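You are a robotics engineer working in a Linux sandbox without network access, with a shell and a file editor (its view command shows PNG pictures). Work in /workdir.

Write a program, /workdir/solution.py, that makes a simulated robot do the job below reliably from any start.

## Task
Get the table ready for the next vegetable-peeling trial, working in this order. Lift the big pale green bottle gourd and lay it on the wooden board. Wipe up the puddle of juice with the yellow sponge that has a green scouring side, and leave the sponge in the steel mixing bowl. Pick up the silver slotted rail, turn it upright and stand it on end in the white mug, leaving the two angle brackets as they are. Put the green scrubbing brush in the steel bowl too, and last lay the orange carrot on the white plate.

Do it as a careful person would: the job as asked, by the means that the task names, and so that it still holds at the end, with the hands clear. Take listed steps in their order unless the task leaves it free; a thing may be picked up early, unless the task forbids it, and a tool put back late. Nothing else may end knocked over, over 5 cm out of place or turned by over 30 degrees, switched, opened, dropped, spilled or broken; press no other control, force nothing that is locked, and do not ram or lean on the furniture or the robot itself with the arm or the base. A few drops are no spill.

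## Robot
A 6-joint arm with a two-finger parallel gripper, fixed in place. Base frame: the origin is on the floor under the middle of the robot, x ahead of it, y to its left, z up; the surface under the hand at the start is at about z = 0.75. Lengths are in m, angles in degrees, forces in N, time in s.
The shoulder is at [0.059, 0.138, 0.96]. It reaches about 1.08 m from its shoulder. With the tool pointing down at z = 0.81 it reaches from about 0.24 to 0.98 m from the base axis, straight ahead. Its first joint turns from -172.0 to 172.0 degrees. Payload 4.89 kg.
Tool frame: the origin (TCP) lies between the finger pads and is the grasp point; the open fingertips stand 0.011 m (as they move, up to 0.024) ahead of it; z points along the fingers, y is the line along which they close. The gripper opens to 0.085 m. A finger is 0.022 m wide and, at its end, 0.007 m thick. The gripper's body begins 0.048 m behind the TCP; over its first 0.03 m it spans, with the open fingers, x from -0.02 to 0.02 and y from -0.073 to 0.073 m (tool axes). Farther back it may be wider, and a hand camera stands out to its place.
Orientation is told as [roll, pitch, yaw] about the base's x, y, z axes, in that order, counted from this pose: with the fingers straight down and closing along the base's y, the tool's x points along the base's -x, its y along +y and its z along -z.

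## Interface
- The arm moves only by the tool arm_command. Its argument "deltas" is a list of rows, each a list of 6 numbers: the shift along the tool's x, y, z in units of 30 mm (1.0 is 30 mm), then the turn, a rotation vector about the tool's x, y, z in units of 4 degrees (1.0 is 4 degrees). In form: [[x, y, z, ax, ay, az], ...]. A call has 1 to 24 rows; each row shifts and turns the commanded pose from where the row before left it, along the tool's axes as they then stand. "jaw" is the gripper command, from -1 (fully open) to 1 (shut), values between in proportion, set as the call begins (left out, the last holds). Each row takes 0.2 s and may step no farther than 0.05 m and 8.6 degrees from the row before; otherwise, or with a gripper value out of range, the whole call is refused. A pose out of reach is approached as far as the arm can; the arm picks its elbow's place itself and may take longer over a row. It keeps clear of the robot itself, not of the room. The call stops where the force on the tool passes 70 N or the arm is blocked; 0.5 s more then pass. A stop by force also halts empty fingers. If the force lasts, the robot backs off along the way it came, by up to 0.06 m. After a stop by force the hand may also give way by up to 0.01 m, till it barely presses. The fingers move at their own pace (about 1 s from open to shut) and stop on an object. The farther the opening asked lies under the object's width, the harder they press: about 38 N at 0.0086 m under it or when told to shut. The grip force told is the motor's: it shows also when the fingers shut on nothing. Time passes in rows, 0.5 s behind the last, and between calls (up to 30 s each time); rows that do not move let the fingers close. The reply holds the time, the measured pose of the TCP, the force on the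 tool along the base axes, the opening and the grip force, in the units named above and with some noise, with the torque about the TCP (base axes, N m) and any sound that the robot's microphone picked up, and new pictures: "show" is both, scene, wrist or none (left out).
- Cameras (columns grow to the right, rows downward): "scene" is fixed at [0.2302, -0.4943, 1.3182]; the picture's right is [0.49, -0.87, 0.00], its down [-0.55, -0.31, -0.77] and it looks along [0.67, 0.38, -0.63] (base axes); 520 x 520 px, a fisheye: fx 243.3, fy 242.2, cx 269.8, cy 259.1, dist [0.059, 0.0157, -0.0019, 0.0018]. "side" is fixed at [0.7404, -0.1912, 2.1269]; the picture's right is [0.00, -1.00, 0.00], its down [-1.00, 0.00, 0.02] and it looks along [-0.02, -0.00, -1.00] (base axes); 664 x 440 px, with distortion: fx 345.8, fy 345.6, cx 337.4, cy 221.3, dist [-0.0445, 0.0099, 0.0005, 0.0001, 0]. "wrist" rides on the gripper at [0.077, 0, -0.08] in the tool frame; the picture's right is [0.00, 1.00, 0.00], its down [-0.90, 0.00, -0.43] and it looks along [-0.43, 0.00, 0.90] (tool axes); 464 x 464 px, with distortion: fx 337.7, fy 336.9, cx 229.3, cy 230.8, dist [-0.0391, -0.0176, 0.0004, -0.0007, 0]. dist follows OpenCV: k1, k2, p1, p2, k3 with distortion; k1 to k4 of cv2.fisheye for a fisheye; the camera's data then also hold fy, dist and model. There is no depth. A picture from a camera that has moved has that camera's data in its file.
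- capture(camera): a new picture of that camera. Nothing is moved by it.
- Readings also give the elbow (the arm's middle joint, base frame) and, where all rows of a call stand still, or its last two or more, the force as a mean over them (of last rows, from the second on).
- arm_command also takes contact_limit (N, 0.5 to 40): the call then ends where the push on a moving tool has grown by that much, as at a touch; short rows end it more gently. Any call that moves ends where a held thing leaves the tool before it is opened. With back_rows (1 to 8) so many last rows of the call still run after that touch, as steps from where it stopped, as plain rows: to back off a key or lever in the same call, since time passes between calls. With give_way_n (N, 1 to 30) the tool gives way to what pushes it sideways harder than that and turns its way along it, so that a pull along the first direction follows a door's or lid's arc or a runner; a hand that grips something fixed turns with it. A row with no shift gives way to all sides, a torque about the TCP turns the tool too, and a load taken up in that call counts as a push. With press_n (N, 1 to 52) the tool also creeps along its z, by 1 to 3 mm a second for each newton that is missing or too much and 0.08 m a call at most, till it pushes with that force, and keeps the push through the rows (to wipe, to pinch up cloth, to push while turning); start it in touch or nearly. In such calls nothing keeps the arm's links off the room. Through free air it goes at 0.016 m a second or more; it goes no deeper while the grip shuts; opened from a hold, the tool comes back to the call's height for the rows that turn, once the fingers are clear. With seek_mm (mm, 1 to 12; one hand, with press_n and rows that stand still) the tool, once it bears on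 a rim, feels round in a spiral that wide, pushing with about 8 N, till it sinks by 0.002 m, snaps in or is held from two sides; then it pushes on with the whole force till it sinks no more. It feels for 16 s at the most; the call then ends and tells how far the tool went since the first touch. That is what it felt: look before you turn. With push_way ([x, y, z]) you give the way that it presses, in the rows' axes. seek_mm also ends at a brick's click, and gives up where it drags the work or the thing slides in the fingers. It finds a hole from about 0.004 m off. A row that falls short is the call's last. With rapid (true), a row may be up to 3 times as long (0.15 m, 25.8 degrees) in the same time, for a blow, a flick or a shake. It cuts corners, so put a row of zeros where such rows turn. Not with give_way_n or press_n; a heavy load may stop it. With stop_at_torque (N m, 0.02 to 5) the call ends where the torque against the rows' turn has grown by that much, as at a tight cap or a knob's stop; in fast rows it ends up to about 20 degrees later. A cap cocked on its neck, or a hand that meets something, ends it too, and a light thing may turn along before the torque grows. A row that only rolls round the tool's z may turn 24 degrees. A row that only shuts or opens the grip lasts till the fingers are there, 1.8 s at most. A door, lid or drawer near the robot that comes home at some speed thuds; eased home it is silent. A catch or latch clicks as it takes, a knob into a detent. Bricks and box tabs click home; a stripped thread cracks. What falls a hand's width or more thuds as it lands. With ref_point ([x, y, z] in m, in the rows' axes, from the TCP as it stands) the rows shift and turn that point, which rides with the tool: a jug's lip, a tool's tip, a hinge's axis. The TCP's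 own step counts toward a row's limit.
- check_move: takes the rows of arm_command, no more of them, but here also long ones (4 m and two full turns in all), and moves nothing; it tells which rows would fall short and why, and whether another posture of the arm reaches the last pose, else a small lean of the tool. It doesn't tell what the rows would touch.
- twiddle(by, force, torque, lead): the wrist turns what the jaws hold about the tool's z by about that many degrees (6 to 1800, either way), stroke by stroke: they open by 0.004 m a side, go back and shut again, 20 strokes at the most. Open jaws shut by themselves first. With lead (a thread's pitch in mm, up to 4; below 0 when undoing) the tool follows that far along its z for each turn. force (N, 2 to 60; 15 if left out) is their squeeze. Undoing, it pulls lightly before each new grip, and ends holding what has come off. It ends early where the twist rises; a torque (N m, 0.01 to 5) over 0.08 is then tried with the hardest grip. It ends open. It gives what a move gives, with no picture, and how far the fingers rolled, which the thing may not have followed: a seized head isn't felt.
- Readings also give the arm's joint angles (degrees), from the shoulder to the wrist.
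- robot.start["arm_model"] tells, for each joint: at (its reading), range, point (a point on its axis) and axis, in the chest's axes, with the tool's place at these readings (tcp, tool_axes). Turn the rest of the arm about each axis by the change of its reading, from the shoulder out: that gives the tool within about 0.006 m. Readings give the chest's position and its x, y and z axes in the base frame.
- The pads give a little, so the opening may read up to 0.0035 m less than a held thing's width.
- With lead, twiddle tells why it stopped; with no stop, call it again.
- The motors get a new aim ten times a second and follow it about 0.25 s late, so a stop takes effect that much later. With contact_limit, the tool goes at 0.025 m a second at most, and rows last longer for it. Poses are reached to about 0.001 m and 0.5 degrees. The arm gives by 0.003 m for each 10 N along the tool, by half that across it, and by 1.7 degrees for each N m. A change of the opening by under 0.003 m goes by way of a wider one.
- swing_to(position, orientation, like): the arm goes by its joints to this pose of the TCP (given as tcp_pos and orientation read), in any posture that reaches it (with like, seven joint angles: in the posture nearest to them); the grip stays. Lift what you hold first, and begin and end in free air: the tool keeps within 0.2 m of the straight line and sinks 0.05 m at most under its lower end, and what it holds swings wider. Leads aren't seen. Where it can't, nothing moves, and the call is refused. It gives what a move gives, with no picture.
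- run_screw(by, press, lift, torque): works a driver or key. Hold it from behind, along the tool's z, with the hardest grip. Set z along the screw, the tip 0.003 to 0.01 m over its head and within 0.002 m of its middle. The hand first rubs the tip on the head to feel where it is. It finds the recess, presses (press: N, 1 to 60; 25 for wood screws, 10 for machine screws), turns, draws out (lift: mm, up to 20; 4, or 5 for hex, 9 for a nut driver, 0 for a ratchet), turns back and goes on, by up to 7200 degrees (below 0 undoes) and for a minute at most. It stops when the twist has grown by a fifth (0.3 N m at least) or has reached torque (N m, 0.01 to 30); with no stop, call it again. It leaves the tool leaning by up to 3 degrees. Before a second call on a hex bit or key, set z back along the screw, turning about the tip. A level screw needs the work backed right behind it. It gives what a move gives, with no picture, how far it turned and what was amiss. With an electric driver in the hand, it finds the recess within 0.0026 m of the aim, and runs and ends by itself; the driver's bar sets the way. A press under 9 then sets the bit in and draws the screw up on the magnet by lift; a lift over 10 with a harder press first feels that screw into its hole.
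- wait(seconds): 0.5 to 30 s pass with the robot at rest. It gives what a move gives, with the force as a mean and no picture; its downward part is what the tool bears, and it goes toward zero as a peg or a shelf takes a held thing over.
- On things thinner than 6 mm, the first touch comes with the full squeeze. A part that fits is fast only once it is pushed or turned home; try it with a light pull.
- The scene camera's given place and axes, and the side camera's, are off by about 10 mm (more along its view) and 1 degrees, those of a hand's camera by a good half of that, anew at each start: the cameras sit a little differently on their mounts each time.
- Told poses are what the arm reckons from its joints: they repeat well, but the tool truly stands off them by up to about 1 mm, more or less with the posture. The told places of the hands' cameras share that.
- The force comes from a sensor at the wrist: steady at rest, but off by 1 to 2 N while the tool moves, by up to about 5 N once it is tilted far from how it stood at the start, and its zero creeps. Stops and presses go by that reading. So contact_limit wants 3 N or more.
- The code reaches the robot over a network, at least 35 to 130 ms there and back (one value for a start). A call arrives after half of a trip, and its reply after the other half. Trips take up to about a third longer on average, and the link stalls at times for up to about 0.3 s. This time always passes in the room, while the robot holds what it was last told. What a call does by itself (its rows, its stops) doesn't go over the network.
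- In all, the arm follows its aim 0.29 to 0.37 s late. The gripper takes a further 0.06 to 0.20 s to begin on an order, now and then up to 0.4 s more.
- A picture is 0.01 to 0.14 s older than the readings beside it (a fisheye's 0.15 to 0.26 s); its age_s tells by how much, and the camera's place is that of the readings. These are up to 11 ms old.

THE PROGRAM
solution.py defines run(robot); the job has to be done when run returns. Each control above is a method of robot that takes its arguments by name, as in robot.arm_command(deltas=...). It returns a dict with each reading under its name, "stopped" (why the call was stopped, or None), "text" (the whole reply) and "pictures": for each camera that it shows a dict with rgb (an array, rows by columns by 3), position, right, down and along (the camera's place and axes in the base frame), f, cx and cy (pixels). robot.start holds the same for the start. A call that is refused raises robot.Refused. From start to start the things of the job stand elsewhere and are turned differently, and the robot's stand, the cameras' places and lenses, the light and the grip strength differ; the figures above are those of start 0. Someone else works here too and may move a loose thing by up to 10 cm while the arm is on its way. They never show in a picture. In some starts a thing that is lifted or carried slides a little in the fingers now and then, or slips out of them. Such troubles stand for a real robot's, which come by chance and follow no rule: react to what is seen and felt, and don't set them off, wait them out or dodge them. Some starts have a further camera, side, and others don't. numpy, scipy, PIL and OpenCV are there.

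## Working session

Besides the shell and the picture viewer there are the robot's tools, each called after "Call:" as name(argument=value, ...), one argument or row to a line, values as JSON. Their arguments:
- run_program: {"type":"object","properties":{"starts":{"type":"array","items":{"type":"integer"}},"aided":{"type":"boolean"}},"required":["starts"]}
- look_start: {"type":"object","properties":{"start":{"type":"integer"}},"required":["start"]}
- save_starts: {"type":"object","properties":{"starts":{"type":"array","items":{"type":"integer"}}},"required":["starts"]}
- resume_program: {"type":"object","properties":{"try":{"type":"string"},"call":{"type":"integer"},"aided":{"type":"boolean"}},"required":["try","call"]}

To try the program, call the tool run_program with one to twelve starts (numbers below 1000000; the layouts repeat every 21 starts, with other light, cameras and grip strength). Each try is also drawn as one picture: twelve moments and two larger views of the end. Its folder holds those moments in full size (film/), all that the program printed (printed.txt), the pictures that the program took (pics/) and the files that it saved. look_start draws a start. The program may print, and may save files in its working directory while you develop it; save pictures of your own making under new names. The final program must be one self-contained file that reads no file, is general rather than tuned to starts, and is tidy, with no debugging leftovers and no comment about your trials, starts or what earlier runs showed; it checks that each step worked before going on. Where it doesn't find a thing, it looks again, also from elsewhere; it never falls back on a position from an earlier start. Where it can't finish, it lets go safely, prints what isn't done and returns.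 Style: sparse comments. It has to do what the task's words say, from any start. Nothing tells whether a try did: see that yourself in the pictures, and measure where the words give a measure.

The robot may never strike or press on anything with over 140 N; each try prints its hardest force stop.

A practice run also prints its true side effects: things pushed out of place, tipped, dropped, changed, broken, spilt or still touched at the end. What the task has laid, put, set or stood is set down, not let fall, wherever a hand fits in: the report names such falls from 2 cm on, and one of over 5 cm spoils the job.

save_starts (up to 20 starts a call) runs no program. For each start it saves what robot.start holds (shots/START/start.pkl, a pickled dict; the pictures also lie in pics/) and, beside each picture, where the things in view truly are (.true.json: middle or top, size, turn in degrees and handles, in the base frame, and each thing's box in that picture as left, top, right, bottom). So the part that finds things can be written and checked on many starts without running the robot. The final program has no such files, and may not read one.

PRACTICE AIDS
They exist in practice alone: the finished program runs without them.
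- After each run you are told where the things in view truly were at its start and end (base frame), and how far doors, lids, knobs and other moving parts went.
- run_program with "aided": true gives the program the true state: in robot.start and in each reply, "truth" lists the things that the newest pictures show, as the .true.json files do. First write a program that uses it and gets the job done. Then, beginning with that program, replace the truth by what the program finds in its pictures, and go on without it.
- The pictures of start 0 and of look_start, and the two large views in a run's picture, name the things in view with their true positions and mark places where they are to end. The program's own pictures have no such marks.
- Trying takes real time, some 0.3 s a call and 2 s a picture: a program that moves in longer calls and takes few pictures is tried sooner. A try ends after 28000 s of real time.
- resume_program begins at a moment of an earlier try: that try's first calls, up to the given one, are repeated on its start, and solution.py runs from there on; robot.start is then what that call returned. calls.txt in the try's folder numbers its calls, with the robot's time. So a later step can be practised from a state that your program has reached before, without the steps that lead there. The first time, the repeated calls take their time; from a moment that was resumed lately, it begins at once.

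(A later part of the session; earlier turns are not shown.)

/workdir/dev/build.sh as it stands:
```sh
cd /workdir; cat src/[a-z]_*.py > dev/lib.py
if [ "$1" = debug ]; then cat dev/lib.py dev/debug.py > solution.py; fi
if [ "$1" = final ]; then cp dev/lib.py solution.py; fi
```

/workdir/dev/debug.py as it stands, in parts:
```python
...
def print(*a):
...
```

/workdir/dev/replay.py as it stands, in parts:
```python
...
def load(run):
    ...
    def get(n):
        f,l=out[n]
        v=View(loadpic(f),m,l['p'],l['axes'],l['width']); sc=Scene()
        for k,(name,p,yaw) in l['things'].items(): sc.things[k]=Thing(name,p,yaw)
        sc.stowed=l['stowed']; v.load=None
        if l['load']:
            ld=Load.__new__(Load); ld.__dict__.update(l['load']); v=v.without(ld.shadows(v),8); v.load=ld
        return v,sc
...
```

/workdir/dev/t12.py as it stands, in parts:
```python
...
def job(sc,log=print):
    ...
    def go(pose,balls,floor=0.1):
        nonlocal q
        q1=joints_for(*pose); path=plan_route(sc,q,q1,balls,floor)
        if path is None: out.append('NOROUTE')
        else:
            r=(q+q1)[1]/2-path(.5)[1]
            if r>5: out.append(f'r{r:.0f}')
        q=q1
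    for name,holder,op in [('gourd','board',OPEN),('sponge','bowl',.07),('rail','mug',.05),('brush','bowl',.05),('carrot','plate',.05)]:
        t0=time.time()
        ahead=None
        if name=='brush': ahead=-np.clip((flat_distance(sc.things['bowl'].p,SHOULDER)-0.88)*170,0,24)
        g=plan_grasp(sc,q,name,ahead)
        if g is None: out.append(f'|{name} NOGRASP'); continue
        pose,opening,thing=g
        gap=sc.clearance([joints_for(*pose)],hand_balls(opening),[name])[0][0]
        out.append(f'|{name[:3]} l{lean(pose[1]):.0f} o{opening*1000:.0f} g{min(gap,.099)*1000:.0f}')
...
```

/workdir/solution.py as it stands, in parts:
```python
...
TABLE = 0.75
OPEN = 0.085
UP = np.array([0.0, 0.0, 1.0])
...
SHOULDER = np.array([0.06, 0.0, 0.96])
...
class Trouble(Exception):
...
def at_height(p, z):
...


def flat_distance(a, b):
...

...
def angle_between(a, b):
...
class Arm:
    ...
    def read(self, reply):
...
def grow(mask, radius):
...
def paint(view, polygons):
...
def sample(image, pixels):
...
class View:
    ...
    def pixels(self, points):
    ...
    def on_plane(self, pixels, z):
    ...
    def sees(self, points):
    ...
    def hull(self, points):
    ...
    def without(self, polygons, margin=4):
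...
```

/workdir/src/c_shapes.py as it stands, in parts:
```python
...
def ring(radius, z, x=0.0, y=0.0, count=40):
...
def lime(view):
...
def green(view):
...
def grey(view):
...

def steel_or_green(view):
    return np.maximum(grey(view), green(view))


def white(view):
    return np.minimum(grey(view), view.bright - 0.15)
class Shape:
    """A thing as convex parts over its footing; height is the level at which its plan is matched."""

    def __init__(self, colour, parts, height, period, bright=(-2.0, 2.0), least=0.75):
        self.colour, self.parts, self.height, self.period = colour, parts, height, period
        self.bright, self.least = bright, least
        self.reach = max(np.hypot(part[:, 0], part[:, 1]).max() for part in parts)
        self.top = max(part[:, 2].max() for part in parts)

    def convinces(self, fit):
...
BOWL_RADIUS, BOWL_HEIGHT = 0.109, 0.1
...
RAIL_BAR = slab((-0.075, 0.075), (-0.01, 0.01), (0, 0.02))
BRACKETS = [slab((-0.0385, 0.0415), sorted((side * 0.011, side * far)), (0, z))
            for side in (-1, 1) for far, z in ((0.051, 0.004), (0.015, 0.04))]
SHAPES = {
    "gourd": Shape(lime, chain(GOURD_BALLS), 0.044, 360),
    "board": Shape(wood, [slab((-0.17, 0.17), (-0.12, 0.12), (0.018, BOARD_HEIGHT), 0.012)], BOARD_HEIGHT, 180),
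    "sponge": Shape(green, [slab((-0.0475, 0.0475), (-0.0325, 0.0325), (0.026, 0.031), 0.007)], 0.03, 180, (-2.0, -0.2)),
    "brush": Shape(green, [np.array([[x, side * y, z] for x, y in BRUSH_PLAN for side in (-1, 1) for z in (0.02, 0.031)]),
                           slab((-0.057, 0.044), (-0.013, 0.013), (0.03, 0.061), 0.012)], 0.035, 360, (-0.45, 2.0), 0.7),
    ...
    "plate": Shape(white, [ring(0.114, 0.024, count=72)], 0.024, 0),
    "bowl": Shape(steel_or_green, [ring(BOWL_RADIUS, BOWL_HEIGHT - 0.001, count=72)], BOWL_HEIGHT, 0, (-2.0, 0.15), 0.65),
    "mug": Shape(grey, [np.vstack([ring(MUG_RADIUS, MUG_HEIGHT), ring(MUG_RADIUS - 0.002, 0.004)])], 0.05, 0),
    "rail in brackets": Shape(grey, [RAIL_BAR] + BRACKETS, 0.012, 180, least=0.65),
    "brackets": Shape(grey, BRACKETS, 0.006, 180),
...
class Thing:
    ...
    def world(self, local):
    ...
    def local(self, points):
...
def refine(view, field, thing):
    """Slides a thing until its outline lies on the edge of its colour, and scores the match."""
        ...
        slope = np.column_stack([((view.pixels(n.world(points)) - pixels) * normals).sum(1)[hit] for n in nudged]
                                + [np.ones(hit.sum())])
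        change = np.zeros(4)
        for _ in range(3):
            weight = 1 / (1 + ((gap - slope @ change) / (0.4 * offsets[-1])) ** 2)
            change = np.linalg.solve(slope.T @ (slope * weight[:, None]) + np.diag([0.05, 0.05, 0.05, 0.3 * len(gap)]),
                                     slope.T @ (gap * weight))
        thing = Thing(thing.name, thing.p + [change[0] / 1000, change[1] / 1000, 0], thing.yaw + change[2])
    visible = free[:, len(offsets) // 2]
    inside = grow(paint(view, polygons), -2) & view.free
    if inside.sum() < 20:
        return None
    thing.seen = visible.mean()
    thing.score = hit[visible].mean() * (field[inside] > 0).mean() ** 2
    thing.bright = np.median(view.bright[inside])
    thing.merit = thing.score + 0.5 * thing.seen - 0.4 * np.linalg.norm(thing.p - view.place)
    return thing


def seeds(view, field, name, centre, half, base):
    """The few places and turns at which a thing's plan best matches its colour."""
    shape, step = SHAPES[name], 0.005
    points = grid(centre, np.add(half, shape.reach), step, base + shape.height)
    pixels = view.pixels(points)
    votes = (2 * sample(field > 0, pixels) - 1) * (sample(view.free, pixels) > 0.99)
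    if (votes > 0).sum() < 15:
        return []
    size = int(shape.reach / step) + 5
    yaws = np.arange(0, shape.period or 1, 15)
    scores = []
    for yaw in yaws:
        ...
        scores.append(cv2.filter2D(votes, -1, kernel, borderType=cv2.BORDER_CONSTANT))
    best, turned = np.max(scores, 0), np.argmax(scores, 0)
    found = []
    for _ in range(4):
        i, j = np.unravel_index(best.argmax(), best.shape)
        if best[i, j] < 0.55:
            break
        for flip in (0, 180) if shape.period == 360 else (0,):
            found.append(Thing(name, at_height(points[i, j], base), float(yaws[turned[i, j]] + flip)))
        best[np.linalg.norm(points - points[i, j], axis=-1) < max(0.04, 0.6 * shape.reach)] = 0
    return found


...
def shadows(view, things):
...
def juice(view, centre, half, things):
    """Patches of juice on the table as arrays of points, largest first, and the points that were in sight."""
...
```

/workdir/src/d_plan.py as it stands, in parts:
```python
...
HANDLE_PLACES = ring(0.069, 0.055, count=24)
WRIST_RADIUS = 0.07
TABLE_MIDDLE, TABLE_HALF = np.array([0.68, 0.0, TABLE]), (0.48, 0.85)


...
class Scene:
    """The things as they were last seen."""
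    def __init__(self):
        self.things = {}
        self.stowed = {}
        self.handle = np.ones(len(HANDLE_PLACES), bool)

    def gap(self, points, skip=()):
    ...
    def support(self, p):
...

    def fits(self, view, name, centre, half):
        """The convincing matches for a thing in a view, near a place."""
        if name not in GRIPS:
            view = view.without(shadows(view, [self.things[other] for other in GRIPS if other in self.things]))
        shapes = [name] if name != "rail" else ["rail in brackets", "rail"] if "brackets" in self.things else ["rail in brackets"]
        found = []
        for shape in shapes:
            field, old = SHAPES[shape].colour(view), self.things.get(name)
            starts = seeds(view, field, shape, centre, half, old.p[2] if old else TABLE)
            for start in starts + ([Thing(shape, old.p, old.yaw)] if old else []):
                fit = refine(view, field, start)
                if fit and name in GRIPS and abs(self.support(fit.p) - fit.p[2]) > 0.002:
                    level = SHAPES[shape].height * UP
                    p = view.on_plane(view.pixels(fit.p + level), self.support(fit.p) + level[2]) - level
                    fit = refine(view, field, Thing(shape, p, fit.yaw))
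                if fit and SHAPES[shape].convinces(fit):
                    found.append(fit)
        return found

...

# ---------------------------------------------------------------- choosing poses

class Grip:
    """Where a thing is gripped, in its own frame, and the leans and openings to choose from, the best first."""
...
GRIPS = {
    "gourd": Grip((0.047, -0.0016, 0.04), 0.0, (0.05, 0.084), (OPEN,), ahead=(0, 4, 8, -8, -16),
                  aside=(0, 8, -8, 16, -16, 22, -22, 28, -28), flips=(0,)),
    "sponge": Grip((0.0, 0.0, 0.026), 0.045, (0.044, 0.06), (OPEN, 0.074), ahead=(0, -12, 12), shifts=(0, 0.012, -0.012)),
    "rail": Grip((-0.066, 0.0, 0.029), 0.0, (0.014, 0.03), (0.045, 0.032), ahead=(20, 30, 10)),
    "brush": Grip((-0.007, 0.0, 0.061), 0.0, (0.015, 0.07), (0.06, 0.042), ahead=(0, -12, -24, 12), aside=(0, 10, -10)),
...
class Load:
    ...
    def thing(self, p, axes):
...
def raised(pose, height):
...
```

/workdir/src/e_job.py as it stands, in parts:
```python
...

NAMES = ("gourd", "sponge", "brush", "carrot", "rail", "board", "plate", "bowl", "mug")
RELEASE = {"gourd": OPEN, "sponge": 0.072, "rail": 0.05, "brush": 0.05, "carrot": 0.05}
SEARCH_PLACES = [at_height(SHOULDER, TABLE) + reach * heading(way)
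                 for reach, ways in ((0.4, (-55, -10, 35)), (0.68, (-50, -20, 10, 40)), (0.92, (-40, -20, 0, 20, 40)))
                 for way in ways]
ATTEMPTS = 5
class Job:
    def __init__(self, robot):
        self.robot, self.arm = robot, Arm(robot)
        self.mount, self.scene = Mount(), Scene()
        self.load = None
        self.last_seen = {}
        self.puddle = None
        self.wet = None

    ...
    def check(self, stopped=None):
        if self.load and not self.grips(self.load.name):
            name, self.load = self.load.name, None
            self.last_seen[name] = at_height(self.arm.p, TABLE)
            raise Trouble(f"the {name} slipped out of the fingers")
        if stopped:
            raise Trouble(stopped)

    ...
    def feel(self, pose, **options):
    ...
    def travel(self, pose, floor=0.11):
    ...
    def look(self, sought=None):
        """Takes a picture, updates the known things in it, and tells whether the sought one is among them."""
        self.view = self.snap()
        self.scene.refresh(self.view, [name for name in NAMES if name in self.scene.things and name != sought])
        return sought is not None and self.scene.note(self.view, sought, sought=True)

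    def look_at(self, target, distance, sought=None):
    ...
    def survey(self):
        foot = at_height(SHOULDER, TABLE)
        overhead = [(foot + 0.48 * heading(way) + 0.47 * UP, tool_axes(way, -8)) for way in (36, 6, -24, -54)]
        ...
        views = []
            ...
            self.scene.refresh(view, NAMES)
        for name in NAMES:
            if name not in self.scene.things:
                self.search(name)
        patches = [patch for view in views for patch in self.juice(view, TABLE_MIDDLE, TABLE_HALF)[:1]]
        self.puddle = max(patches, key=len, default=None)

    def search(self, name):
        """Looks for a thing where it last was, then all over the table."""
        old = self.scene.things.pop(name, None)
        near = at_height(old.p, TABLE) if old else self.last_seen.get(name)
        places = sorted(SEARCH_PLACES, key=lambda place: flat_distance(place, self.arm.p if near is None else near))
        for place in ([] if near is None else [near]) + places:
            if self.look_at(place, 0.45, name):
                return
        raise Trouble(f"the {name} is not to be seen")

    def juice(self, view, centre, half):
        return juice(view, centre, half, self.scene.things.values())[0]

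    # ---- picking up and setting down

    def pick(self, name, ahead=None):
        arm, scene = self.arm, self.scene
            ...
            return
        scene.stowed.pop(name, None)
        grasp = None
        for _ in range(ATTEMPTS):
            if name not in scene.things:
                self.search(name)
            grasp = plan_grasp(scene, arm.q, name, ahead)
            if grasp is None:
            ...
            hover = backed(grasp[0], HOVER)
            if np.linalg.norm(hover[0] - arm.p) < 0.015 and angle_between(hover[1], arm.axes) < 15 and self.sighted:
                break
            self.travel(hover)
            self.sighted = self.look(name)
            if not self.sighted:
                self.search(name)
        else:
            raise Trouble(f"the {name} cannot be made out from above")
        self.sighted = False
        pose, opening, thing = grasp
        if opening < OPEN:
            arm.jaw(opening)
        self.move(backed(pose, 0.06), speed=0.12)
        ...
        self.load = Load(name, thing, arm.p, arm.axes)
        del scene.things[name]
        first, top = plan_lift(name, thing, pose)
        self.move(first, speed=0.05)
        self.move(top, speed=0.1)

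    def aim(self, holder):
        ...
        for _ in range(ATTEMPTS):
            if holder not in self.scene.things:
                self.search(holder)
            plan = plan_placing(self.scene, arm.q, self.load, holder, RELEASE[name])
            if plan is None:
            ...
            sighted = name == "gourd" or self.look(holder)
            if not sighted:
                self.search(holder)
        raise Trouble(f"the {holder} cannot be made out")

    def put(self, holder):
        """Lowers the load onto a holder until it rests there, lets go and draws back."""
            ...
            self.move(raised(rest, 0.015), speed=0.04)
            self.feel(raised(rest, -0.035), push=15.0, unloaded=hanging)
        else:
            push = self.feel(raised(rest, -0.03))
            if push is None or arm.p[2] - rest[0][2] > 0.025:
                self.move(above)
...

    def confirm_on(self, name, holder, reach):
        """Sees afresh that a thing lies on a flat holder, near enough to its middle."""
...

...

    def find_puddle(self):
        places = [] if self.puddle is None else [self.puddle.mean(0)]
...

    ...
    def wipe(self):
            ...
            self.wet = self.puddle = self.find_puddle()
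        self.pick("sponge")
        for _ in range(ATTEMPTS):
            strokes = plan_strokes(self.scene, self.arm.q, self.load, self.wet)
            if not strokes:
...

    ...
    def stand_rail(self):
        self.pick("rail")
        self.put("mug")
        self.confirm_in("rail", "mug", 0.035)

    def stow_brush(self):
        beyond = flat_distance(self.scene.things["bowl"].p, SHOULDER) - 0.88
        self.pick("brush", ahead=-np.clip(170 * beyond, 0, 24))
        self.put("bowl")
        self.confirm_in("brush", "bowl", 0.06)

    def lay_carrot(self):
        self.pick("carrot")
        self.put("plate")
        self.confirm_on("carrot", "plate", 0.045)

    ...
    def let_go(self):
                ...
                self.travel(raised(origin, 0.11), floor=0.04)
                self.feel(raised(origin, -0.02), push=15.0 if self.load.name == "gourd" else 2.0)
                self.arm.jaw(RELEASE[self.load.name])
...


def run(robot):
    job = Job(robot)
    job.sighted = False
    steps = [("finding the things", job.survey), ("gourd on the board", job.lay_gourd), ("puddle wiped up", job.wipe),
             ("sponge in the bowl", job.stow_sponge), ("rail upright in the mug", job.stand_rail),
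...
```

View /workdir/dev/m.png

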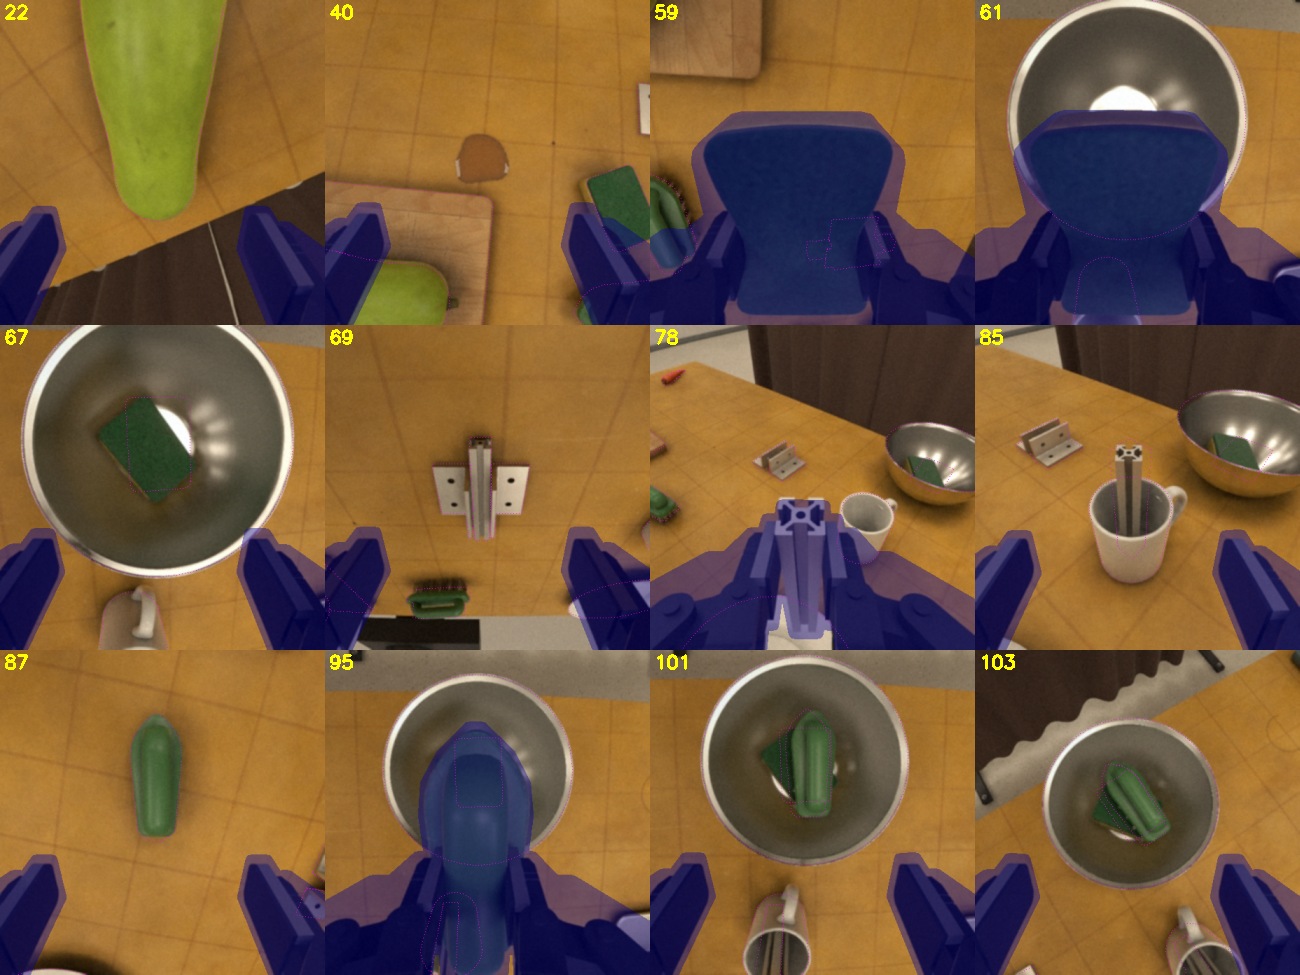

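```bash
cd /workdir
python3 - <<'E'
p='src/c_shapes.py'; s=open(p).read()
s=s.replace('''    visible = free[:, len(offsets) // 2]
    inside = grow(paint(view, polygons), -2) & view.free
    if inside.sum() < 20:
        return None
    thing.seen = visible.mean()
    thing.score = hit[visible].mean() * (field[inside] > 0).mean() ** 2
''','''    visible = free[:, len(offsets) // 2]
    whole = np.pad(paint(view, polygons), 1, mode="edge")
    inside = grow(whole, -2)[1:-1, 1:-1] & view.free
    tested = inside & (ndimage.distance_transform_edt(whole)[1:-1, 1:-1] < shape.rim * metre) if shape.rim else inside
    if tested.sum() < 20 or not visible.any():
        return None
    blends_in = (values > 0).all(1) * (shape.colour in (grey, white))
    thing.seen = visible.mean()
    thing.score = (hit + 0.4 * blends_in)[visible].mean() * (field[tested] > 0).mean() ** 2
''')
s=s.replace('''def steel_or_green(view):
    return np.maximum(grey(view), green(view))


''','')
s=s.replace('"bowl": Shape(steel_or_green,','"bowl": Shape(grey,')
s=s.replace('BOWL_HEIGHT, 0, (-2.0, 0.15), 0.65),','BOWL_HEIGHT, 0, (-2.0, 0.1), rim=0.02),')
s=s.replace('least=0.75):','least=0.75, rim=None):').replace('self.bright, self.least = bright, least','self.bright, self.least, self.rim = bright, least, rim')
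s=s.replace('''    whole = np.pad(paint(view, polygons), 1, mode="edge")
    inside = grow(whole, -2)[1:-1, 1:-1] & view.free
    tested = inside & (ndimage.distance_transform_edt(whole)[1:-1, 1:-1] < shape.rim * metre) if shape.rim else inside
''','''    depth = cv2.distanceTransform(paint(view, polygons).astype(np.uint8), cv2.DIST_L2, 3)
    inside = (depth > 2) & view.free
    tested = inside & (depth < shape.rim * metre)
''').replace('rim=None):','rim=1.0):')
s=s.replace('[RAIL_BAR] + BRACKETS, 0.012, 180, least=0.65)','[RAIL_BAR] + BRACKETS, 0.012, 180, least=0.58)')
open(p,'w').write(s)

p='src/d_plan.py'; s=open(p).read()
s=s.replace('Grip((-0.066,','Grip((-0.068,')
s=s.replace('''        self.stowed = {}
''','''        self.stowed = {}
        self.lost = set(NAMES)
''')
s=s.replace("WRIST_RADIUS = 0.07\n",'''WRIST_RADIUS = 0.07
NAMES = ("gourd", "sponge", "brush", "carrot", "rail", "board", "plate", "bowl", "mug")
''')
i=s.index('    def fits(self'); j=s.index('# ---------------------------------------------------------------- choosing poses')
s=s[:i]+'''    def fits(self, view, name):
        """The convincing matches for a thing in a view: near its last place, or anywhere if it is lost."""
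        old = None if name in self.lost else self.things[name]
        if name not in GRIPS:
            small = [thing for other, thing in self.things.items() if other in GRIPS and other not in self.lost]
            view = view.without(shadows(view, small))
        shapes = [name]
        if name == "rail":
            shapes = ["rail in brackets"] + shapes * self.rail_moved
        found = []
        for shape in shapes:
            field, level = SHAPES[shape].colour(view), SHAPES[shape].height * UP
            if old:
                starts = seeds(view, field, shape, old.p, 0.13) + [Thing(shape, old.p, old.yaw)]
            else:
                starts = seeds(view, field, shape, TABLE_MIDDLE, TABLE_HALF)
            for start in starts:
                fit = refine(view, field, start)
                if fit and name in GRIPS and abs(self.support(fit.p) - fit.p[2]) > 0.002:
                    p = view.on_plane(view.pixels(fit.p + level), self.support(fit.p) + level[2]) - level
                    fit = refine(view, field, Thing(shape, p, fit.yaw))
                if fit and SHAPES[shape].convinces(fit):
                    found.append(fit)
        return found

    def note(self, view, name, sought=False):
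        """Updates a thing from a view and tells whether it was seen. A sought thing may be partly hidden."""
        old, lost = self.things.get(name), name in self.lost
        if not (lost or sought or view.sees(old.p + SHAPES[old.name].height * UP)):
            return False
        fits = [fit for fit in self.fits(view, name) if fit.seen > (0.35 if sought and not lost else 0.65)]
        if not fits:
            return False
        fit = max(fits, key=lambda fit: fit.score + 0.1 * fit.seen)
        moved = old is None or flat_distance(old.p, fit.p) > 0.012
        if sought or lost or fit.merit > old.merit or (moved and fit.score > 0.87):
            self.things[name] = fit
            self.lost.discard(name)
            if moved and name == "mug":
                self.handle[:] = True
            for content, holder in self.stowed.items():
                if holder == name:
                    self.things[content].p[:2] += (fit.p - old.p)[:2]
            if fit.name == "rail in brackets":
                self.things["brackets"] = Thing("brackets", fit.p, fit.yaw)
        return True

    def refresh(self, view, names):
        for name in names:
            if name not in self.stowed:
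                self.note(view, name)
        if "mug" not in self.lost and view.sees(self.things["mug"].p + 0.05 * UP):
            bare = grow(view.table & view.free, -2)
            self.handle &= sample(bare, view.pixels(self.things["mug"].p + HANDLE_PLACES)) < 0.99

    def lose(self, name, p):
        self.things[name] = Thing(name, at_height(p, TABLE), 0.0)
        self.stowed.pop(name, None)
        self.lost.add(name)


'''+s[j:]
s=s.replace('''        self.lost = set(NAMES)
''','''        self.lost = set(NAMES)
        self.rail_moved = False
''')
open(p,'w').write(s)

p='src/c_shapes.py'; s=open(p).read()
s=s.replace('def seeds(view, field, name, centre, half, base):','def seeds(view, field, name, centre, half):')
s=s.replace('step, base + shape.height)','step, centre[2] + shape.height)').replace('at_height(points[i, j], base)','at_height(points[i, j], centre[2])')
open(p,'w').write(s)

p='src/e_job.py'; s=open(p).read()
s=s.replace('NAMES = ("gourd", "sponge", "brush", "carrot", "rail", "board", "plate", "bowl", "mug")\n','')
s=s.replace('"sponge": 0.072,','"sponge": OPEN,')
s=s.replace("        self.last_seen = {}\n","        self.view = None\n")
s=s.replace('''            self.last_seen[name] = at_height(self.arm.p, TABLE)
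''','''            self.scene.lose(name, self.arm.p)
''')
s=s.replace('''        self.scene.refresh(self.view, [name for name in NAMES if name in self.scene.things and name != sought])
''','''        self.scene.refresh(self.view, [name for name in NAMES if name in self.scene.things and name != sought])
''')
s=s.replace('''        for name in NAMES:
            if name not in self.scene.things:
                self.search(name)
''','''        for name in NAMES:
            self.locate(name)
''')
i=s.index('    def search(self'); j=s.index('    def juice(self')
s=s[:i]+'''    def search(self, name):
        """Looks for a thing where it last was, then all over the table."""
        self.scene.lost.add(name)
        old = self.scene.things.get(name)
        first = [at_height(old.p, TABLE)] if old else []
        for place in first + sorted(SEARCH_PLACES, key=lambda place: flat_distance(place, old.p if old else self.arm.p)):
            if self.look_at(place, 0.45, name):
                return
        raise Trouble(f"the {name} is not to be seen")

    def locate(self, name):
        if name in self.scene.lost:
            self.search(name)
        return self.scene.things[name]

'''+s[j:]
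s=s.replace('''        scene.stowed.pop(name, None)
        grasp = None
        for _ in range(ATTEMPTS):
            if name not in scene.things:
                self.search(name)
''','''        sighted = False
        for _ in range(ATTEMPTS):
            self.locate(name)
''')
s=s.replace('''            if np.linalg.norm(hover[0] - arm.p) < 0.015 and angle_between(hover[1], arm.axes) < 15 and self.sighted:
                break
            self.travel(hover)
            self.sighted = self.look(name)
            if not self.sighted:
                self.search(name)
''','''            if sighted and np.linalg.norm(hover[0] - arm.p) < 0.015 and angle_between(hover[1], arm.axes) < 15:
                break
            self.travel(hover)
            sighted = self.look(name)
            if not sighted:
                scene.lost.add(name)
''').replace("        self.sighted = False\n","").replace("    job.sighted = False\n","")
s=s.replace('''        del scene.things[name]
        first''','''        del scene.things[name]
        scene.rail_moved |= name == "rail"
        first''')
s=s.replace('''            if holder not in self.scene.things:
                self.search(holder)
''','''            self.locate(holder)
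''').replace('''            if not sighted:
                self.search(holder)
''','''            if not sighted:
                self.scene.lost.add(holder)
''')
s=s.replace('''            push = self.feel(raised(rest, -0.03))
''','''            push = self.feel(raised(rest, -0.03), push=1.2)
''').replace('push=15.0, unloaded','push=12.0, unloaded').replace('push=15.0 if','push=12.0 if')
i=s.index('    def confirm_on('); j=s.index('    def find_puddle(')
s=s[:i]+'''    def deliver(self, name, holder, ahead=None):
        if name not in self.scene.stowed:
            self.pick(name, ahead)
            self.put(holder)

    def confirm_on(self, name, holder, reach):
        """Sees afresh that a thing lies on a flat holder, near enough to its middle."""
        scene = self.scene
        del scene.stowed[name]
        if not self.look_at(scene.things[holder].p, 0.45, name):
            self.search(name)
        if not scene.note(self.view, holder, sought=True):
            self.search(holder)
        if np.any(np.abs(scene.things[holder].local(scene.things[name].p)[:2]) > reach):
            raise Trouble(f"the {name} does not lie well on the {holder}")
        scene.stowed[name] = holder

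    def confirm_in(self, name, holder, reach):
        """Sees afresh that the holder stands round the place where a thing was let go."""
        scene = self.scene
        placed = scene.things[name].p.copy()
        if not (self.look(holder) or self.look_at(scene.things[holder].p, 0.4, holder)):
            self.search(holder)
        inside = flat_distance(placed, scene.things[holder].p) < reach
        if holder == "bowl":
            mouth = paint(self.view, [self.view.hull(scene.things[holder].world(ring(BOWL_RADIUS, BOWL_HEIGHT)))])
            inside &= (np.maximum(green(self.view), lime(self.view))[mouth] > 0).mean() > 0.03
        if not inside:
            scene.lose(name, placed)
            raise Trouble(f"the {name} is not in the {holder}")

    # ---- the steps

    def lay_gourd(self):
        self.deliver("gourd", "board")
        self.confirm_on("gourd", "board", (0.06, 0.05))

'''+s[j:]
s=s.replace('''        self.pick("sponge")
        self.put("bowl")
''','''        self.deliver("sponge", "bowl")
''').replace('''        self.pick("rail")
        self.put("mug")
''','''        self.deliver("rail", "mug")
''').replace('''        self.pick("brush", ahead=-np.clip(170 * beyond, 0, 24))
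        self.put("bowl")
''','''        self.deliver("brush", "bowl", ahead=-np.clip(170 * beyond, 0, 24))
''').replace('''        self.pick("carrot")
        self.put("plate")
''','''        self.deliver("carrot", "plate")
''').replace('flat_distance(self.scene.things["bowl"].p, SHOULDER)','flat_distance(self.locate("bowl").p, SHOULDER)')
open(p,'w').write(s)
p='dev/t12.py'; s=open(p).read()
s=s.replace("('sponge','bowl',.07)","('sponge','bowl',OPEN)").replace("    sc=Scene()\n","    sc=Scene(); sc.lost=set()\n")
open(p,'w').write(s)
p='dev/replay.py'; s=open(p).read()
s=s.replace("sc.stowed=l['stowed'];","sc.stowed=l['stowed']; sc.lost=set(NAMES)-set(sc.things);")
open(p,'w').write(s)
E
sh dev/build.sh debug; cd dev; python3 t12.py | sed 's/.*|spo/spo/; s/|rai.*//' ; cat > t13.py <<'E'
from replay import *
ns,get=load(sys.argv[1])
for n in ns:
    v,sc=get(n)
    out=[]
    for name in sys.argv[2:]:
        if name not in sc.things: continue
        f=sc.fits(v,name)
        if f:
            f=max(f,key=lambda f:f.score); out.append(f'{name} {f.p[:2].round(4)} y{f.yaw:.0f} s{f.score:.2f} v{f.seen:.2f} b{f.bright:.2f}')
    if out: print(n,*out)
E
python3 t13.py 009_start0 bowl mug rail
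```

```text
spo l0 o85 g57 strokes2 0.6s > t16 z0.793 g16 e24 0.8s 
spo l0 o85 g32 strokes2 0.6s > t24 z0.796 g11 e21 0.9s 
spo l0 o85 g16 strokes4 0.6s > t16 z0.793 g14 e41 1.1s 
spo l0 o85 g70 strokes2 0.6s > t32 z0.804 g3 e21 1.2s 
spo l0 o85 g19 strokes2 0.6s > t16 z0.792 g17 e37 0.8s 
spo l0 o85 g59 strokes2 0.6s > t0 z0.794 g14 e51 1.1s 
spo l0 o85 g6 strokes2 0.6s > t0 z0.792 g15 e58 1.1s 
spo l0 o85 g74 strokes2 0.6s > t0 z0.792 g15 e42 1.0s 
spo l0 o85 g4 strokes2 0.6s > t24 z0.796 g9 e35 1.1s 
spo l0 o85 g19 strokes2 0.6s > t16 z0.793 g13 e25 0.9s 
spo l0 o85 g76 strokes2 0.6s > t16 z0.793 g13 e32 0.7s 
spo l0 o85 g44 strokes2 0.6s > t24 z0.803 g8 e21 1.0s 
spo l0 o85 g15 strokes2 0.6s > t8 z0.788 g14 e42 0.8s 
spo l0 o85 g90 strokes2 0.6s > t24 z0.802 g10 e25 1.0s 
spo l0 o85 g41 strokes2 0.6s > t32 z0.804 g3 e15 1.2s 
spo l0 o85 g18 strokes2 0.7s > t8 z0.798 g14 e34 1.0s 
spo l0 o85 g57 strokes2 0.6s > t16 z0.793 g14 e41 0.9s 
spo l0 o85 g65 strokes2 0.6s > t24 z0.803 g9 e21 1.0s 
spo l0 o85 g63 strokes2 0.6s > t24 z0.796 g8 e25 1.0s 
spo l0 o85 g69 strokes2 0.5s > t16 z0.793 g14 e23 0.8s 
spo l0 o85 g72 strokes2 0.6s > t8 z0.787 g14 e44 0.8s 
40 rail [ 0.7169 -0.2299] y-0 s1.00 v0.19 b0.40
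42 rail [ 0.717  -0.2282] y0 s0.67 v0.33 b0.31
61 bowl [ 0.8753 -0.5314] y0 s0.84 v0.58 b-0.36
67 bowl [ 0.8747 -0.5312] y0 s0.95 v0.78 b-0.38
69 mug [ 0.6502 -0.4958] y0 s1.00 v0.11 b-0.03 rail [ 0.7147 -0.2282] y0 s0.73 v1.00 b0.18
78 bowl [ 0.8752 -0.5302] y0 s0.75 v0.57 b-0.25 mug [ 0.6495 -0.4935] y0 s0.91 v0.58 b0.06
85 mug [ 0.6501 -0.4932] y0 s0.89 v0.84 b-0.00
95 bowl [ 0.875  -0.5315] y0 s0.84 v0.81 b-0.23
101 bowl [ 0.8745 -0.5315] y0 s0.86 v1.00 b-0.38
103 bowl [ 0.8736 -0.5316] y0 s0.85 v1.00 b-0.36
107 mug [ 0.6491 -0.4945] y0 s0.94 v0.94 b-0.46
113 mug [ 0.6487 -0.4943] y0 s0.90 v0.80 b-0.08
```

Call:
run_program(
  starts=[1,2,3,6,11,14],
  aided=true,
)

```text
start 1: the program ran to its end; ended at 242 s after 130 calls; force stops 0; side effects: none; picture: runs/010_start1/film.png
truly, at the start (base frame, m): bottle gourd middle [0.818, 0.001, 0.794], turned -29.0 degrees; board top [0.45, 0.15, 0.772], turned -90.0 degrees; sponge middle [0.621, -0.19, 0.766]; steel mixing bowl middle [0.852, -0.623, 0.8], turned 91.0 degrees; slotted rail middle [0.719, -0.278, 0.76], turned -90.0 degrees; mug middle [0.611, -0.547, 0.797], turned -130.0 degrees; vegetable brush middle [0.497, -0.204, 0.782], turned -76.0 degrees; carrot middle [0.76, 0.389, 0.766], turned -66.0 degrees; dinner plate middle [0.41, -0.4, 0.762], turned -90.0 degrees
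truly, at the end (base frame, m): bottle gourd middle [0.45, 0.147, 0.816], turned -90.0 degrees; board top [0.45, 0.15, 0.772], turned -90.0 degrees; sponge middle [0.854, -0.626, 0.772]; steel mixing bowl middle [0.852, -0.623, 0.8], turned 91.0 degrees; slotted rail middle [0.624, -0.533, 0.832], turned -53.0 degrees; mug middle [0.611, -0.547, 0.797], turned -130.0 degrees; vegetable brush middle [0.858, -0.628, 0.82], turned 160.0 degrees; carrot middle [0.412, -0.41, 0.782], turned -79.0 degrees; dinner plate middle [0.41, -0.4, 0.762], turned -90.0 degrees
Trouble: the fingers missed the brush.

start 2: the program ran to its end; ended at 236 s after 127 calls; force stops 0; side effects: none; picture: runs/010_start2/film.png
truly, at the start (base frame, m): bottle gourd middle [0.818, 0.152, 0.794], turned -29.0 degrees; board top [0.445, 0.296, 0.772], turned 104.0 degrees; sponge middle [0.726, -0.017, 0.766]; steel mixing bowl middle [0.884, -0.455, 0.8], turned -20.0 degrees; slotted rail middle [0.719, -0.128, 0.76], turned -90.0 degrees; mug middle [0.609, -0.278, 0.797], turned 130.0 degrees; vegetable brush middle [0.433, -0.055, 0.782], turned -74.0 degrees; carrot middle [0.799, 0.549, 0.766], turned 141.0 degrees; dinner plate middle [0.377, -0.347, 0.762], turned -169.0 degrees; angle bracket middle [0.72, -0.097, 0.77], turned -90.0 degrees; angle bracket middle [0.721, -0.159, 0.77], turned 90.0 degrees; wooden board middle [0.445, 0.296, 0.761], turned 104.0 degrees
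truly, at the end (base frame, m): bottle gourd middle [0.442, 0.296, 0.816], turned -77.0 degrees; board top [0.445, 0.296, 0.772], turned 104.0 degrees; sponge middle [0.886, -0.456, 0.772]; steel mixing bowl middle [0.884, -0.455, 0.8], turned -20.0 degrees; slotted rail middle [0.621, -0.29, 0.832], turned -37.0 degrees; mug middle [0.609, -0.278, 0.797], turned 130.0 degrees; vegetable brush middle [0.889, -0.455, 0.82], turned -160.0 degrees; carrot middle [0.382, -0.352, 0.784], turned -19.0 degrees; dinner plate middle [0.377, -0.347, 0.762], turned -169.0 degrees

start 3: the program ran to its end; ended at 234 s after 124 calls; force stops 0; side effects: none; picture: runs/010_start3/film.png
truly, at the start (base frame, m): bottle gourd middle [0.868, 0.002, 0.794], turned -29.0 degrees; board top [0.483, 0.157, 0.772], turned -26.0 degrees; sponge middle [0.628, -0.196, 0.766]; steel mixing bowl middle [0.911, -0.61, 0.8], turned -149.0 degrees; slotted rail middle [0.769, -0.278, 0.76], turned -90.0 degrees; mug middle [0.677, -0.647, 0.797], turned -118.0 degrees; vegetable brush middle [0.337, -0.185, 0.782], turned -134.0 degrees; carrot middle [0.843, 0.242, 0.766], turned 39.0 degrees; dinner plate middle [0.425, -0.453, 0.762], turned 131.0 degrees
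truly, at the end (base frame, m): bottle gourd middle [0.487, 0.152, 0.816], turned -26.0 degrees; board top [0.483, 0.157, 0.772], turned -26.0 degrees; sponge middle [0.908, -0.604, 0.772]; steel mixing bowl middle [0.907, -0.607, 0.8], turned -150.0 degrees; slotted rail middle [0.689, -0.63, 0.832], turned 115.0 degrees; mug middle [0.677, -0.647, 0.797], turned -118.0 degrees; vegetable brush middle [0.913, -0.62, 0.819], turned 160.0 degrees; carrot middle [0.428, -0.453, 0.785], turned 21.0 degrees; dinner plate middle [0.425, -0.453, 0.762], turned 131.0 degrees

start 6: the program ran to its end; ended at 269 s after 145 calls; force stops 0; side effects: none; picture: runs/010_start6/film.png
truly, at the start (base frame, m): bottle gourd middle [0.818, 0.152, 0.794], turned -29.0 degrees; board top [0.45, 0.3, 0.772], turned -90.0 degrees; sponge middle [0.515, -0.048, 0.766]; steel mixing bowl middle [0.827, -0.339, 0.8], turned 6.0 degrees; slotted rail middle [0.719, -0.128, 0.76], turned -90.0 degrees; mug middle [0.515, -0.186, 0.797], turned 121.0 degrees; vegetable brush middle [0.316, 0.025, 0.782], turned -131.0 degrees; carrot middle [0.817, 0.395, 0.766], turned -74.0 degrees; dinner plate middle [0.418, -0.444, 0.762], turned 120.0 degrees; wooden board middle [0.45, 0.3, 0.761], turned -90.0 degrees
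truly, at the end (base frame, m): bottle gourd middle [0.449, 0.299, 0.816], turned -90.0 degrees; board top [0.45, 0.3, 0.772], turned -90.0 degrees; sponge middle [0.828, -0.34, 0.772]; steel mixing bowl middle [0.827, -0.339, 0.8], turned 6.0 degrees; slotted rail middle [0.526, -0.2, 0.832], turned -33.0 degrees; mug middle [0.515, -0.186, 0.797], turned 121.0 degrees; vegetable brush middle [0.823, -0.334, 0.819], turned -60.0 degrees; carrot middle [0.418, -0.448, 0.785], turned -80.0 degrees; dinner plate middle [0.418, -0.444, 0.762], turned 120.0 degrees; courgette middle [0.45, -0.745, 0.776], turned -2.0 degrees; aubergine middle [0.46, -0.825, 0.794], turned 3.0 degrees; produce tray middle [0.46, -0.785, 0.759], turned 1.0 degrees
Trouble: the fingers missed the brush.

start 11: the program ran to its end; ended at 353 s after 201 calls; force stops 0; side effects: none; picture: runs/010_start11/film.png
truly, at the start (base frame, m): bottle gourd middle [0.918, 0.052, 0.794], turned -29.0 degrees; board top [0.55, 0.2, 0.772], turned -90.0 degrees; sponge middle [0.615, -0.243, 0.766]; steel mixing bowl middle [0.97, -0.466, 0.8], turned 36.0 degrees; slotted rail middle [0.819, -0.228, 0.76], turned -90.0 degrees; mug middle [0.708, -0.376, 0.797], turned 121.0 degrees; vegetable brush middle [0.571, -0.065, 0.782], turned -87.0 degrees; carrot middle [0.901, 0.544, 0.766], turned 156.0 degrees; dinner plate middle [0.481, -0.492, 0.762], turned -101.0 degrees; wooden board middle [0.55, 0.2, 0.761], turned -90.0 degrees
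truly, at the end (base frame, m): bottle gourd middle [0.549, 0.199, 0.816], turned -90.0 degrees; board top [0.55, 0.2, 0.772], turned -90.0 degrees; sponge middle [0.967, -0.466, 0.772]; steel mixing bowl middle [0.967, -0.465, 0.8], turned 36.0 degrees; slotted rail middle [0.717, -0.389, 0.832], turned 139.0 degrees; mug middle [0.708, -0.376, 0.797], turned 121.0 degrees; vegetable brush middle [0.973, -0.466, 0.819], turned 160.0 degrees; carrot middle [0.482, -0.496, 0.785], turned -20.0 degrees; dinner plate middle [0.481, -0.492, 0.762], turned -101.0 degrees
Trouble: the plate is not to be seen.
Trouble: the plate is not to be seen.

start 14: the program ran to its end; ended at 275 s after 134 calls; force stops 0; side effects: none; picture: runs/010_start14/film.png
truly, at the start (base frame, m): bottle gourd middle [0.968, 0.102, 0.794], turned -29.0 degrees; board top [0.6, 0.25, 0.772], turned -90.0 degrees; sponge middle [0.706, -0.016, 0.766]; steel mixing bowl middle [1.022, -0.43, 0.8], turned 168.0 degrees; slotted rail middle [0.869, -0.178, 0.76], turned -90.0 degrees; mug middle [0.823, -0.362, 0.797], turned 81.0 degrees; vegetable brush middle [0.441, -0.1, 0.782], turned -34.0 degrees; carrot middle [0.807, 0.616, 0.766], turned 59.0 degrees; dinner plate middle [0.561, -0.359, 0.762], turned -32.0 degrees; wooden board middle [0.6, 0.25, 0.761], turned -90.0 degrees
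truly, at the end (base frame, m): bottle gourd middle [0.599, 0.25, 0.816], turned -90.0 degrees; board top [0.6, 0.25, 0.772], turned -90.0 degrees; sponge middle [1.023, -0.429, 0.774]; steel mixing bowl middle [1.022, -0.43, 0.8], turned 168.0 degrees; slotted rail middle [0.821, -0.378, 0.832], turned 144.0 degrees; mug middle [0.823, -0.362, 0.797], turned 81.0 degrees; vegetable brush middle [0.441, -0.1, 0.782], turned -34.0 degrees; carrot middle [0.807, 0.616, 0.766], turned 59.0 degrees; dinner plate middle [0.561, -0.359, 0.762], turned -32.0 degrees; wooden board middle [0.6, 0.25, 0.761], turned -90.0 degrees
Trouble: the brush did not come to rest where the bowl should bear it.
Trouble: the brush did not come to rest where the bowl should bear it.
Trouble: the brush did not come to rest where the bowl should bear it.
Trouble: the brush did not come to rest where the bowl should bear it.
Trouble: the brush did not come to rest where the bowl should bear it.
Not done: brush in the bowl, carrot on the plate.
```

```bash
cd /workdir
for s in 1 6; do echo == $s; grep -v TRUTH runs/010_start$s/log.txt | grep -B9 -A12 "Trouble" | cut -c1-150; done; echo == 14; grep -B14 -m1 Trouble runs/010_start14/log.txt | cut -c1-190; echo == 11;  grep -v TRUTH runs/010_start11/log.txt | grep -A24 -m1 "lay_carrot/pick" | cut -c1-150
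```

```text
== 1
 81 t153.9 stow_brush/deliver/pick/travel p[0.5074 -0.2502 0.9293] o[0 24 -77] F[-0.4 -0.9 0.3] M[0.10 -0.08 0.00] w0.0853 g0.1  
 82 snap
      sought brush [0.4963 -0.2052 0.7500] yaw 283.7 score 0.96 seen 1.00 br -0.20 shift 0.5
 83 t155.3 stow_brush/deliver/pick/jaw p[0.5082 -0.2503 0.9297] o[0 24 -77] F[-0.8 -0.7 0.4] M[0.08 -0.15 -0.04] w0.0601 g0.0  
 84 t157.0 stow_brush/deliver/pick/move p[0.5005 -0.2219 0.8651] o[-0 24 -76] F[-1.1 -0.5 0.2] M[0.06 -0.16 -0.04] w0.0601 g0.1  
 85 t160.1 stow_brush/deliver/pick/feel p[0.4944 -0.1986 0.8118] o[-0 24 -76] F[-0.5 -0.2 0.4] M[0.01 -0.11 0.00] w0.0601 g0.1  
 86 t162.0 stow_brush/deliver/pick/jaw p[0.4944 -0.1987 0.8119] o[-0 24 -76] F[-1.1 -0.6 0.0] M[0.08 -0.18 -0.07] w0.0 g29.9  
 87 t163.7 stow_brush/deliver/pick/jaw p[0.4944 -0.1987 0.8119] o[0 24 -76] F[-0.9 -0.3 0.1] M[0.04 -0.15 -0.04] w0.0601 g0.1  
 88 t165.8 stow_brush/deliver/pick/move p[0.5071 -0.2496 0.9296] o[0 24 -76] F[-1.0 -0.2 -0.4] M[0.07 -0.15 -0.06] w0.0601 g0.0  
>>> Trouble: the fingers missed the brush.
 89 t167.3 rise/move p[0.5071 -0.2495 0.9494] o[0 24 -76] F[-0.6 0.2 -0.4] M[0.02 -0.10 -0.03] w0.0601 g0.0  
 90 t168.8 rise/jaw p[0.5071 -0.2495 0.9493] o[0 24 -76] F[-0.8 0.0 -0.2] M[0.02 -0.12 -0.04] w0.085 g0.1  
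 91 t169.7 stow_brush/deliver/pick/travel p[0.5070 -0.2494 0.9303] o[-0 24 -76] F[-0.4 -0.5 0.3] M[0.03 -0.08 -0.02] w0.085 g0.1  
 92 snap
      sought brush [0.5777 -0.2301 0.7500] yaw 280.3 score 0.76 seen 0.89 br -0.17 shift 85.1
 93 t171.3 stow_brush/deliver/pick/travel p[0.5858 -0.2760 0.9299] o[0 24 -80] F[-1.3 -0.5 -0.1] M[0.06 -0.20 -0.08] w0.085 g0.1  
 94 snap
      sought brush [0.5770 -0.2305 0.7500] yaw 280.5 score 0.97 seen 1.00 br -0.20 shift 0.7
 95 t172.8 stow_brush/deliver/pick/jaw p[0.5858 -0.2759 0.9300] o[0 24 -80] F[-1.3 -0.3 0.0] M[0.04 -0.19 -0.06] w0.0601 g0.1  
 96 t174.5 stow_brush/deliver/pick/move p[0.5793 -0.2478 0.8657] o[0 24 -80] F[-0.6 -0.4 0.1] M[0.05 -0.12 -0.03] w0.0601 g0.1  
 97 t177.6 stow_brush/deliver/pick/feel p[0.5764 -0.2234 0.8105] o[0 24 -80] F[-0.7 -0.6 0.3] M[0.07 -0.12 -0.04] w0.0601 g0.0  
 98 t179.2 stow_brush/deliver/pick/jaw p[0.5765 -0.2240 0.8117] o[-0 24 -80] F[-0.1 -0.6 3.1] M[0.10 -0.07 -0.01] w0.0256 g39.4  
== 6
 96 t180.5 stow_brush/deliver/pick/travel p[0.3526 0.0676 0.9311] o[0 24 49] F[-1.0 -0.9 -0.6] M[0.09 -0.10 0.00] w0.0853 g0.0  
 97 snap
      sought brush [0.3144 0.0240 0.7500] yaw 229.0 score 1.00 seen 1.00 br -0.19 shift 2.4
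 98 t182.2 stow_brush/deliver/pick/jaw p[0.3526 0.0676 0.9312] o[0 24 49] F[-1.2 -0.9 -0.2] M[0.11 -0.13 0.02] w0.0603 g0.1  
 99 t184.1 stow_brush/deliver/pick/move p[0.3352 0.0469 0.8662] o[0 24 49] F[-2.0 -0.6 -0.1] M[0.07 -0.21 0.07] w0.0603 g0.0  
100 t187.2 stow_brush/deliver/pick/feel p[0.3187 0.0296 0.8109] o[0 24 49] F[-1.6 -0.6 -0.4] M[0.06 -0.18 0.07] w0.0603 g0.1  
101 t189.3 stow_brush/deliver/pick/jaw p[0.3186 0.0296 0.8109] o[-0 24 49] F[-1.5 -0.6 -0.4] M[0.07 -0.14 0.06] w0.0 g23.3  
102 t191.0 stow_brush/deliver/pick/jaw p[0.3186 0.0296 0.8109] o[-0 24 49] F[-1.5 -0.6 -0.3] M[0.08 -0.15 0.05] w0.0603 g0.1  
103 t193.1 stow_brush/deliver/pick/move p[0.3542 0.0697 0.9294] o[-0 24 49] F[-1.5 -0.9 -0.8] M[0.08 -0.12 0.04] w0.0603 g0.0  
>>> Trouble: the fingers missed the brush.
104 t194.6 rise/move p[0.3544 0.0691 0.9501] o[-0 24 49] F[-1.6 -0.5 -0.6] M[0.04 -0.16 0.06] w0.0603 g0.1  
105 t195.9 rise/jaw p[0.3545 0.0691 0.9501] o[-0 24 49] F[-1.6 -0.4 -0.8] M[0.02 -0.14 0.05] w0.0853 g0.1  
106 t196.8 stow_brush/deliver/pick/travel p[0.3521 0.0689 0.9290] o[0 24 49] F[-1.4 -0.4 0.0] M[0.06 -0.17 0.06] w0.0853 g0.0  
107 snap
      MISSED brush
108 t199.6 stow_brush/deliver/pick/locate p[0.2704 0.0193 1.0927] o[0 12 6] F[-0.7 0.1 -0.9] M[0.00 -0.09 0.01] w0.0853 g0.0  
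109 snap
      sought brush [0.3475 -0.0565 0.7500] yaw 230.4 score 0.85 seen 1.00 br -0.20 shift 87.0
110 t202.3 stow_brush/deliver/pick/travel p[0.3684 -0.0307 0.9377] o[0 12 50] F[-0.8 -0.1 0.1] M[0.00 -0.12 0.03] w0.0853 g0.1  
111 snap
      sought brush [0.3463 -0.0562 0.7500] yaw 230.0 score 0.91 seen 1.00 br -0.14 shift 1.3
112 t203.9 stow_brush/deliver/pick/jaw p[0.3683 -0.0306 0.9379] o[0 12 50] F[-0.9 -0.5 -0.1] M[0.07 -0.10 0.03] w0.0603 g0.1  
== 14
 97 t195.2 stow_brush/deliver/put/aim p[0.7028 -0.2614 0.9593] o[11 6 -106] F[-0.1 1.0 -1.5] M[-0.14 -0.01 -0.05] w0.0255 g42.8  
      TRUTH vegetable brush [0.703 -0.278 0.933] yaw -110.0 tilt 20
 98 t198.6 stow_brush/deliver/put/aim p[0.9088 -0.4053 1.0289] o[13 45 -173] F[1.5 2.6 -2.1] M[-0.29 0.11 -0.26] w0.0255 g43.3  
      TRUTH vegetable brush [0.914 -0.411 0.998] yaw -178.0 tilt 24
 99 snap
      sought bowl [1.0236 -0.4295 0.7500] yaw 0.0 score 0.77 seen 0.72 br -0.21 shift 0.5
100 t201.2 stow_brush/deliver/put/move p[1.0034 -0.4213 0.9413] o[14 45 -172] F[1.3 2.1 -1.8] M[-0.24 0.10 -0.19] w0.0255 g42.9  
      TRUTH vegetable brush [1.008 -0.427 0.910] yaw -178.0 tilt 24
101 t205.2 stow_brush/deliver/put/feel p[1.0178 -0.4235 0.8638] o[14 45 -172] F[2.0 2.4 0.4] M[-0.27 0.15 -0.23] w0.0255 g43.4  
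      TRUTH vegetable brush [1.023 -0.429 0.833] yaw -178.0 tilt 24
102 t207.0 stow_brush/deliver/put/move p[1.0039 -0.4216 0.9411] o[13 45 -172] F[1.1 2.5 -2.5] M[-0.28 0.00 -0.26] w0.0255 g43.0  
      TRUTH vegetable brush [1.008 -0.426 0.910] yaw -177.0 tilt 24
103 t209.1 stow_brush/deliver/put/move p[0.9101 -0.4026 1.0301] o[14 46 -172] F[1.9 1.8 -2.4] M[-0.20 0.11 -0.17] w0.0255 g42.3  
      TRUTH vegetable brush [0.915 -0.408 0.999] yaw -178.0 tilt 24
>>> Trouble: the brush did not come to rest where the bowl should bear it.
== 11
```

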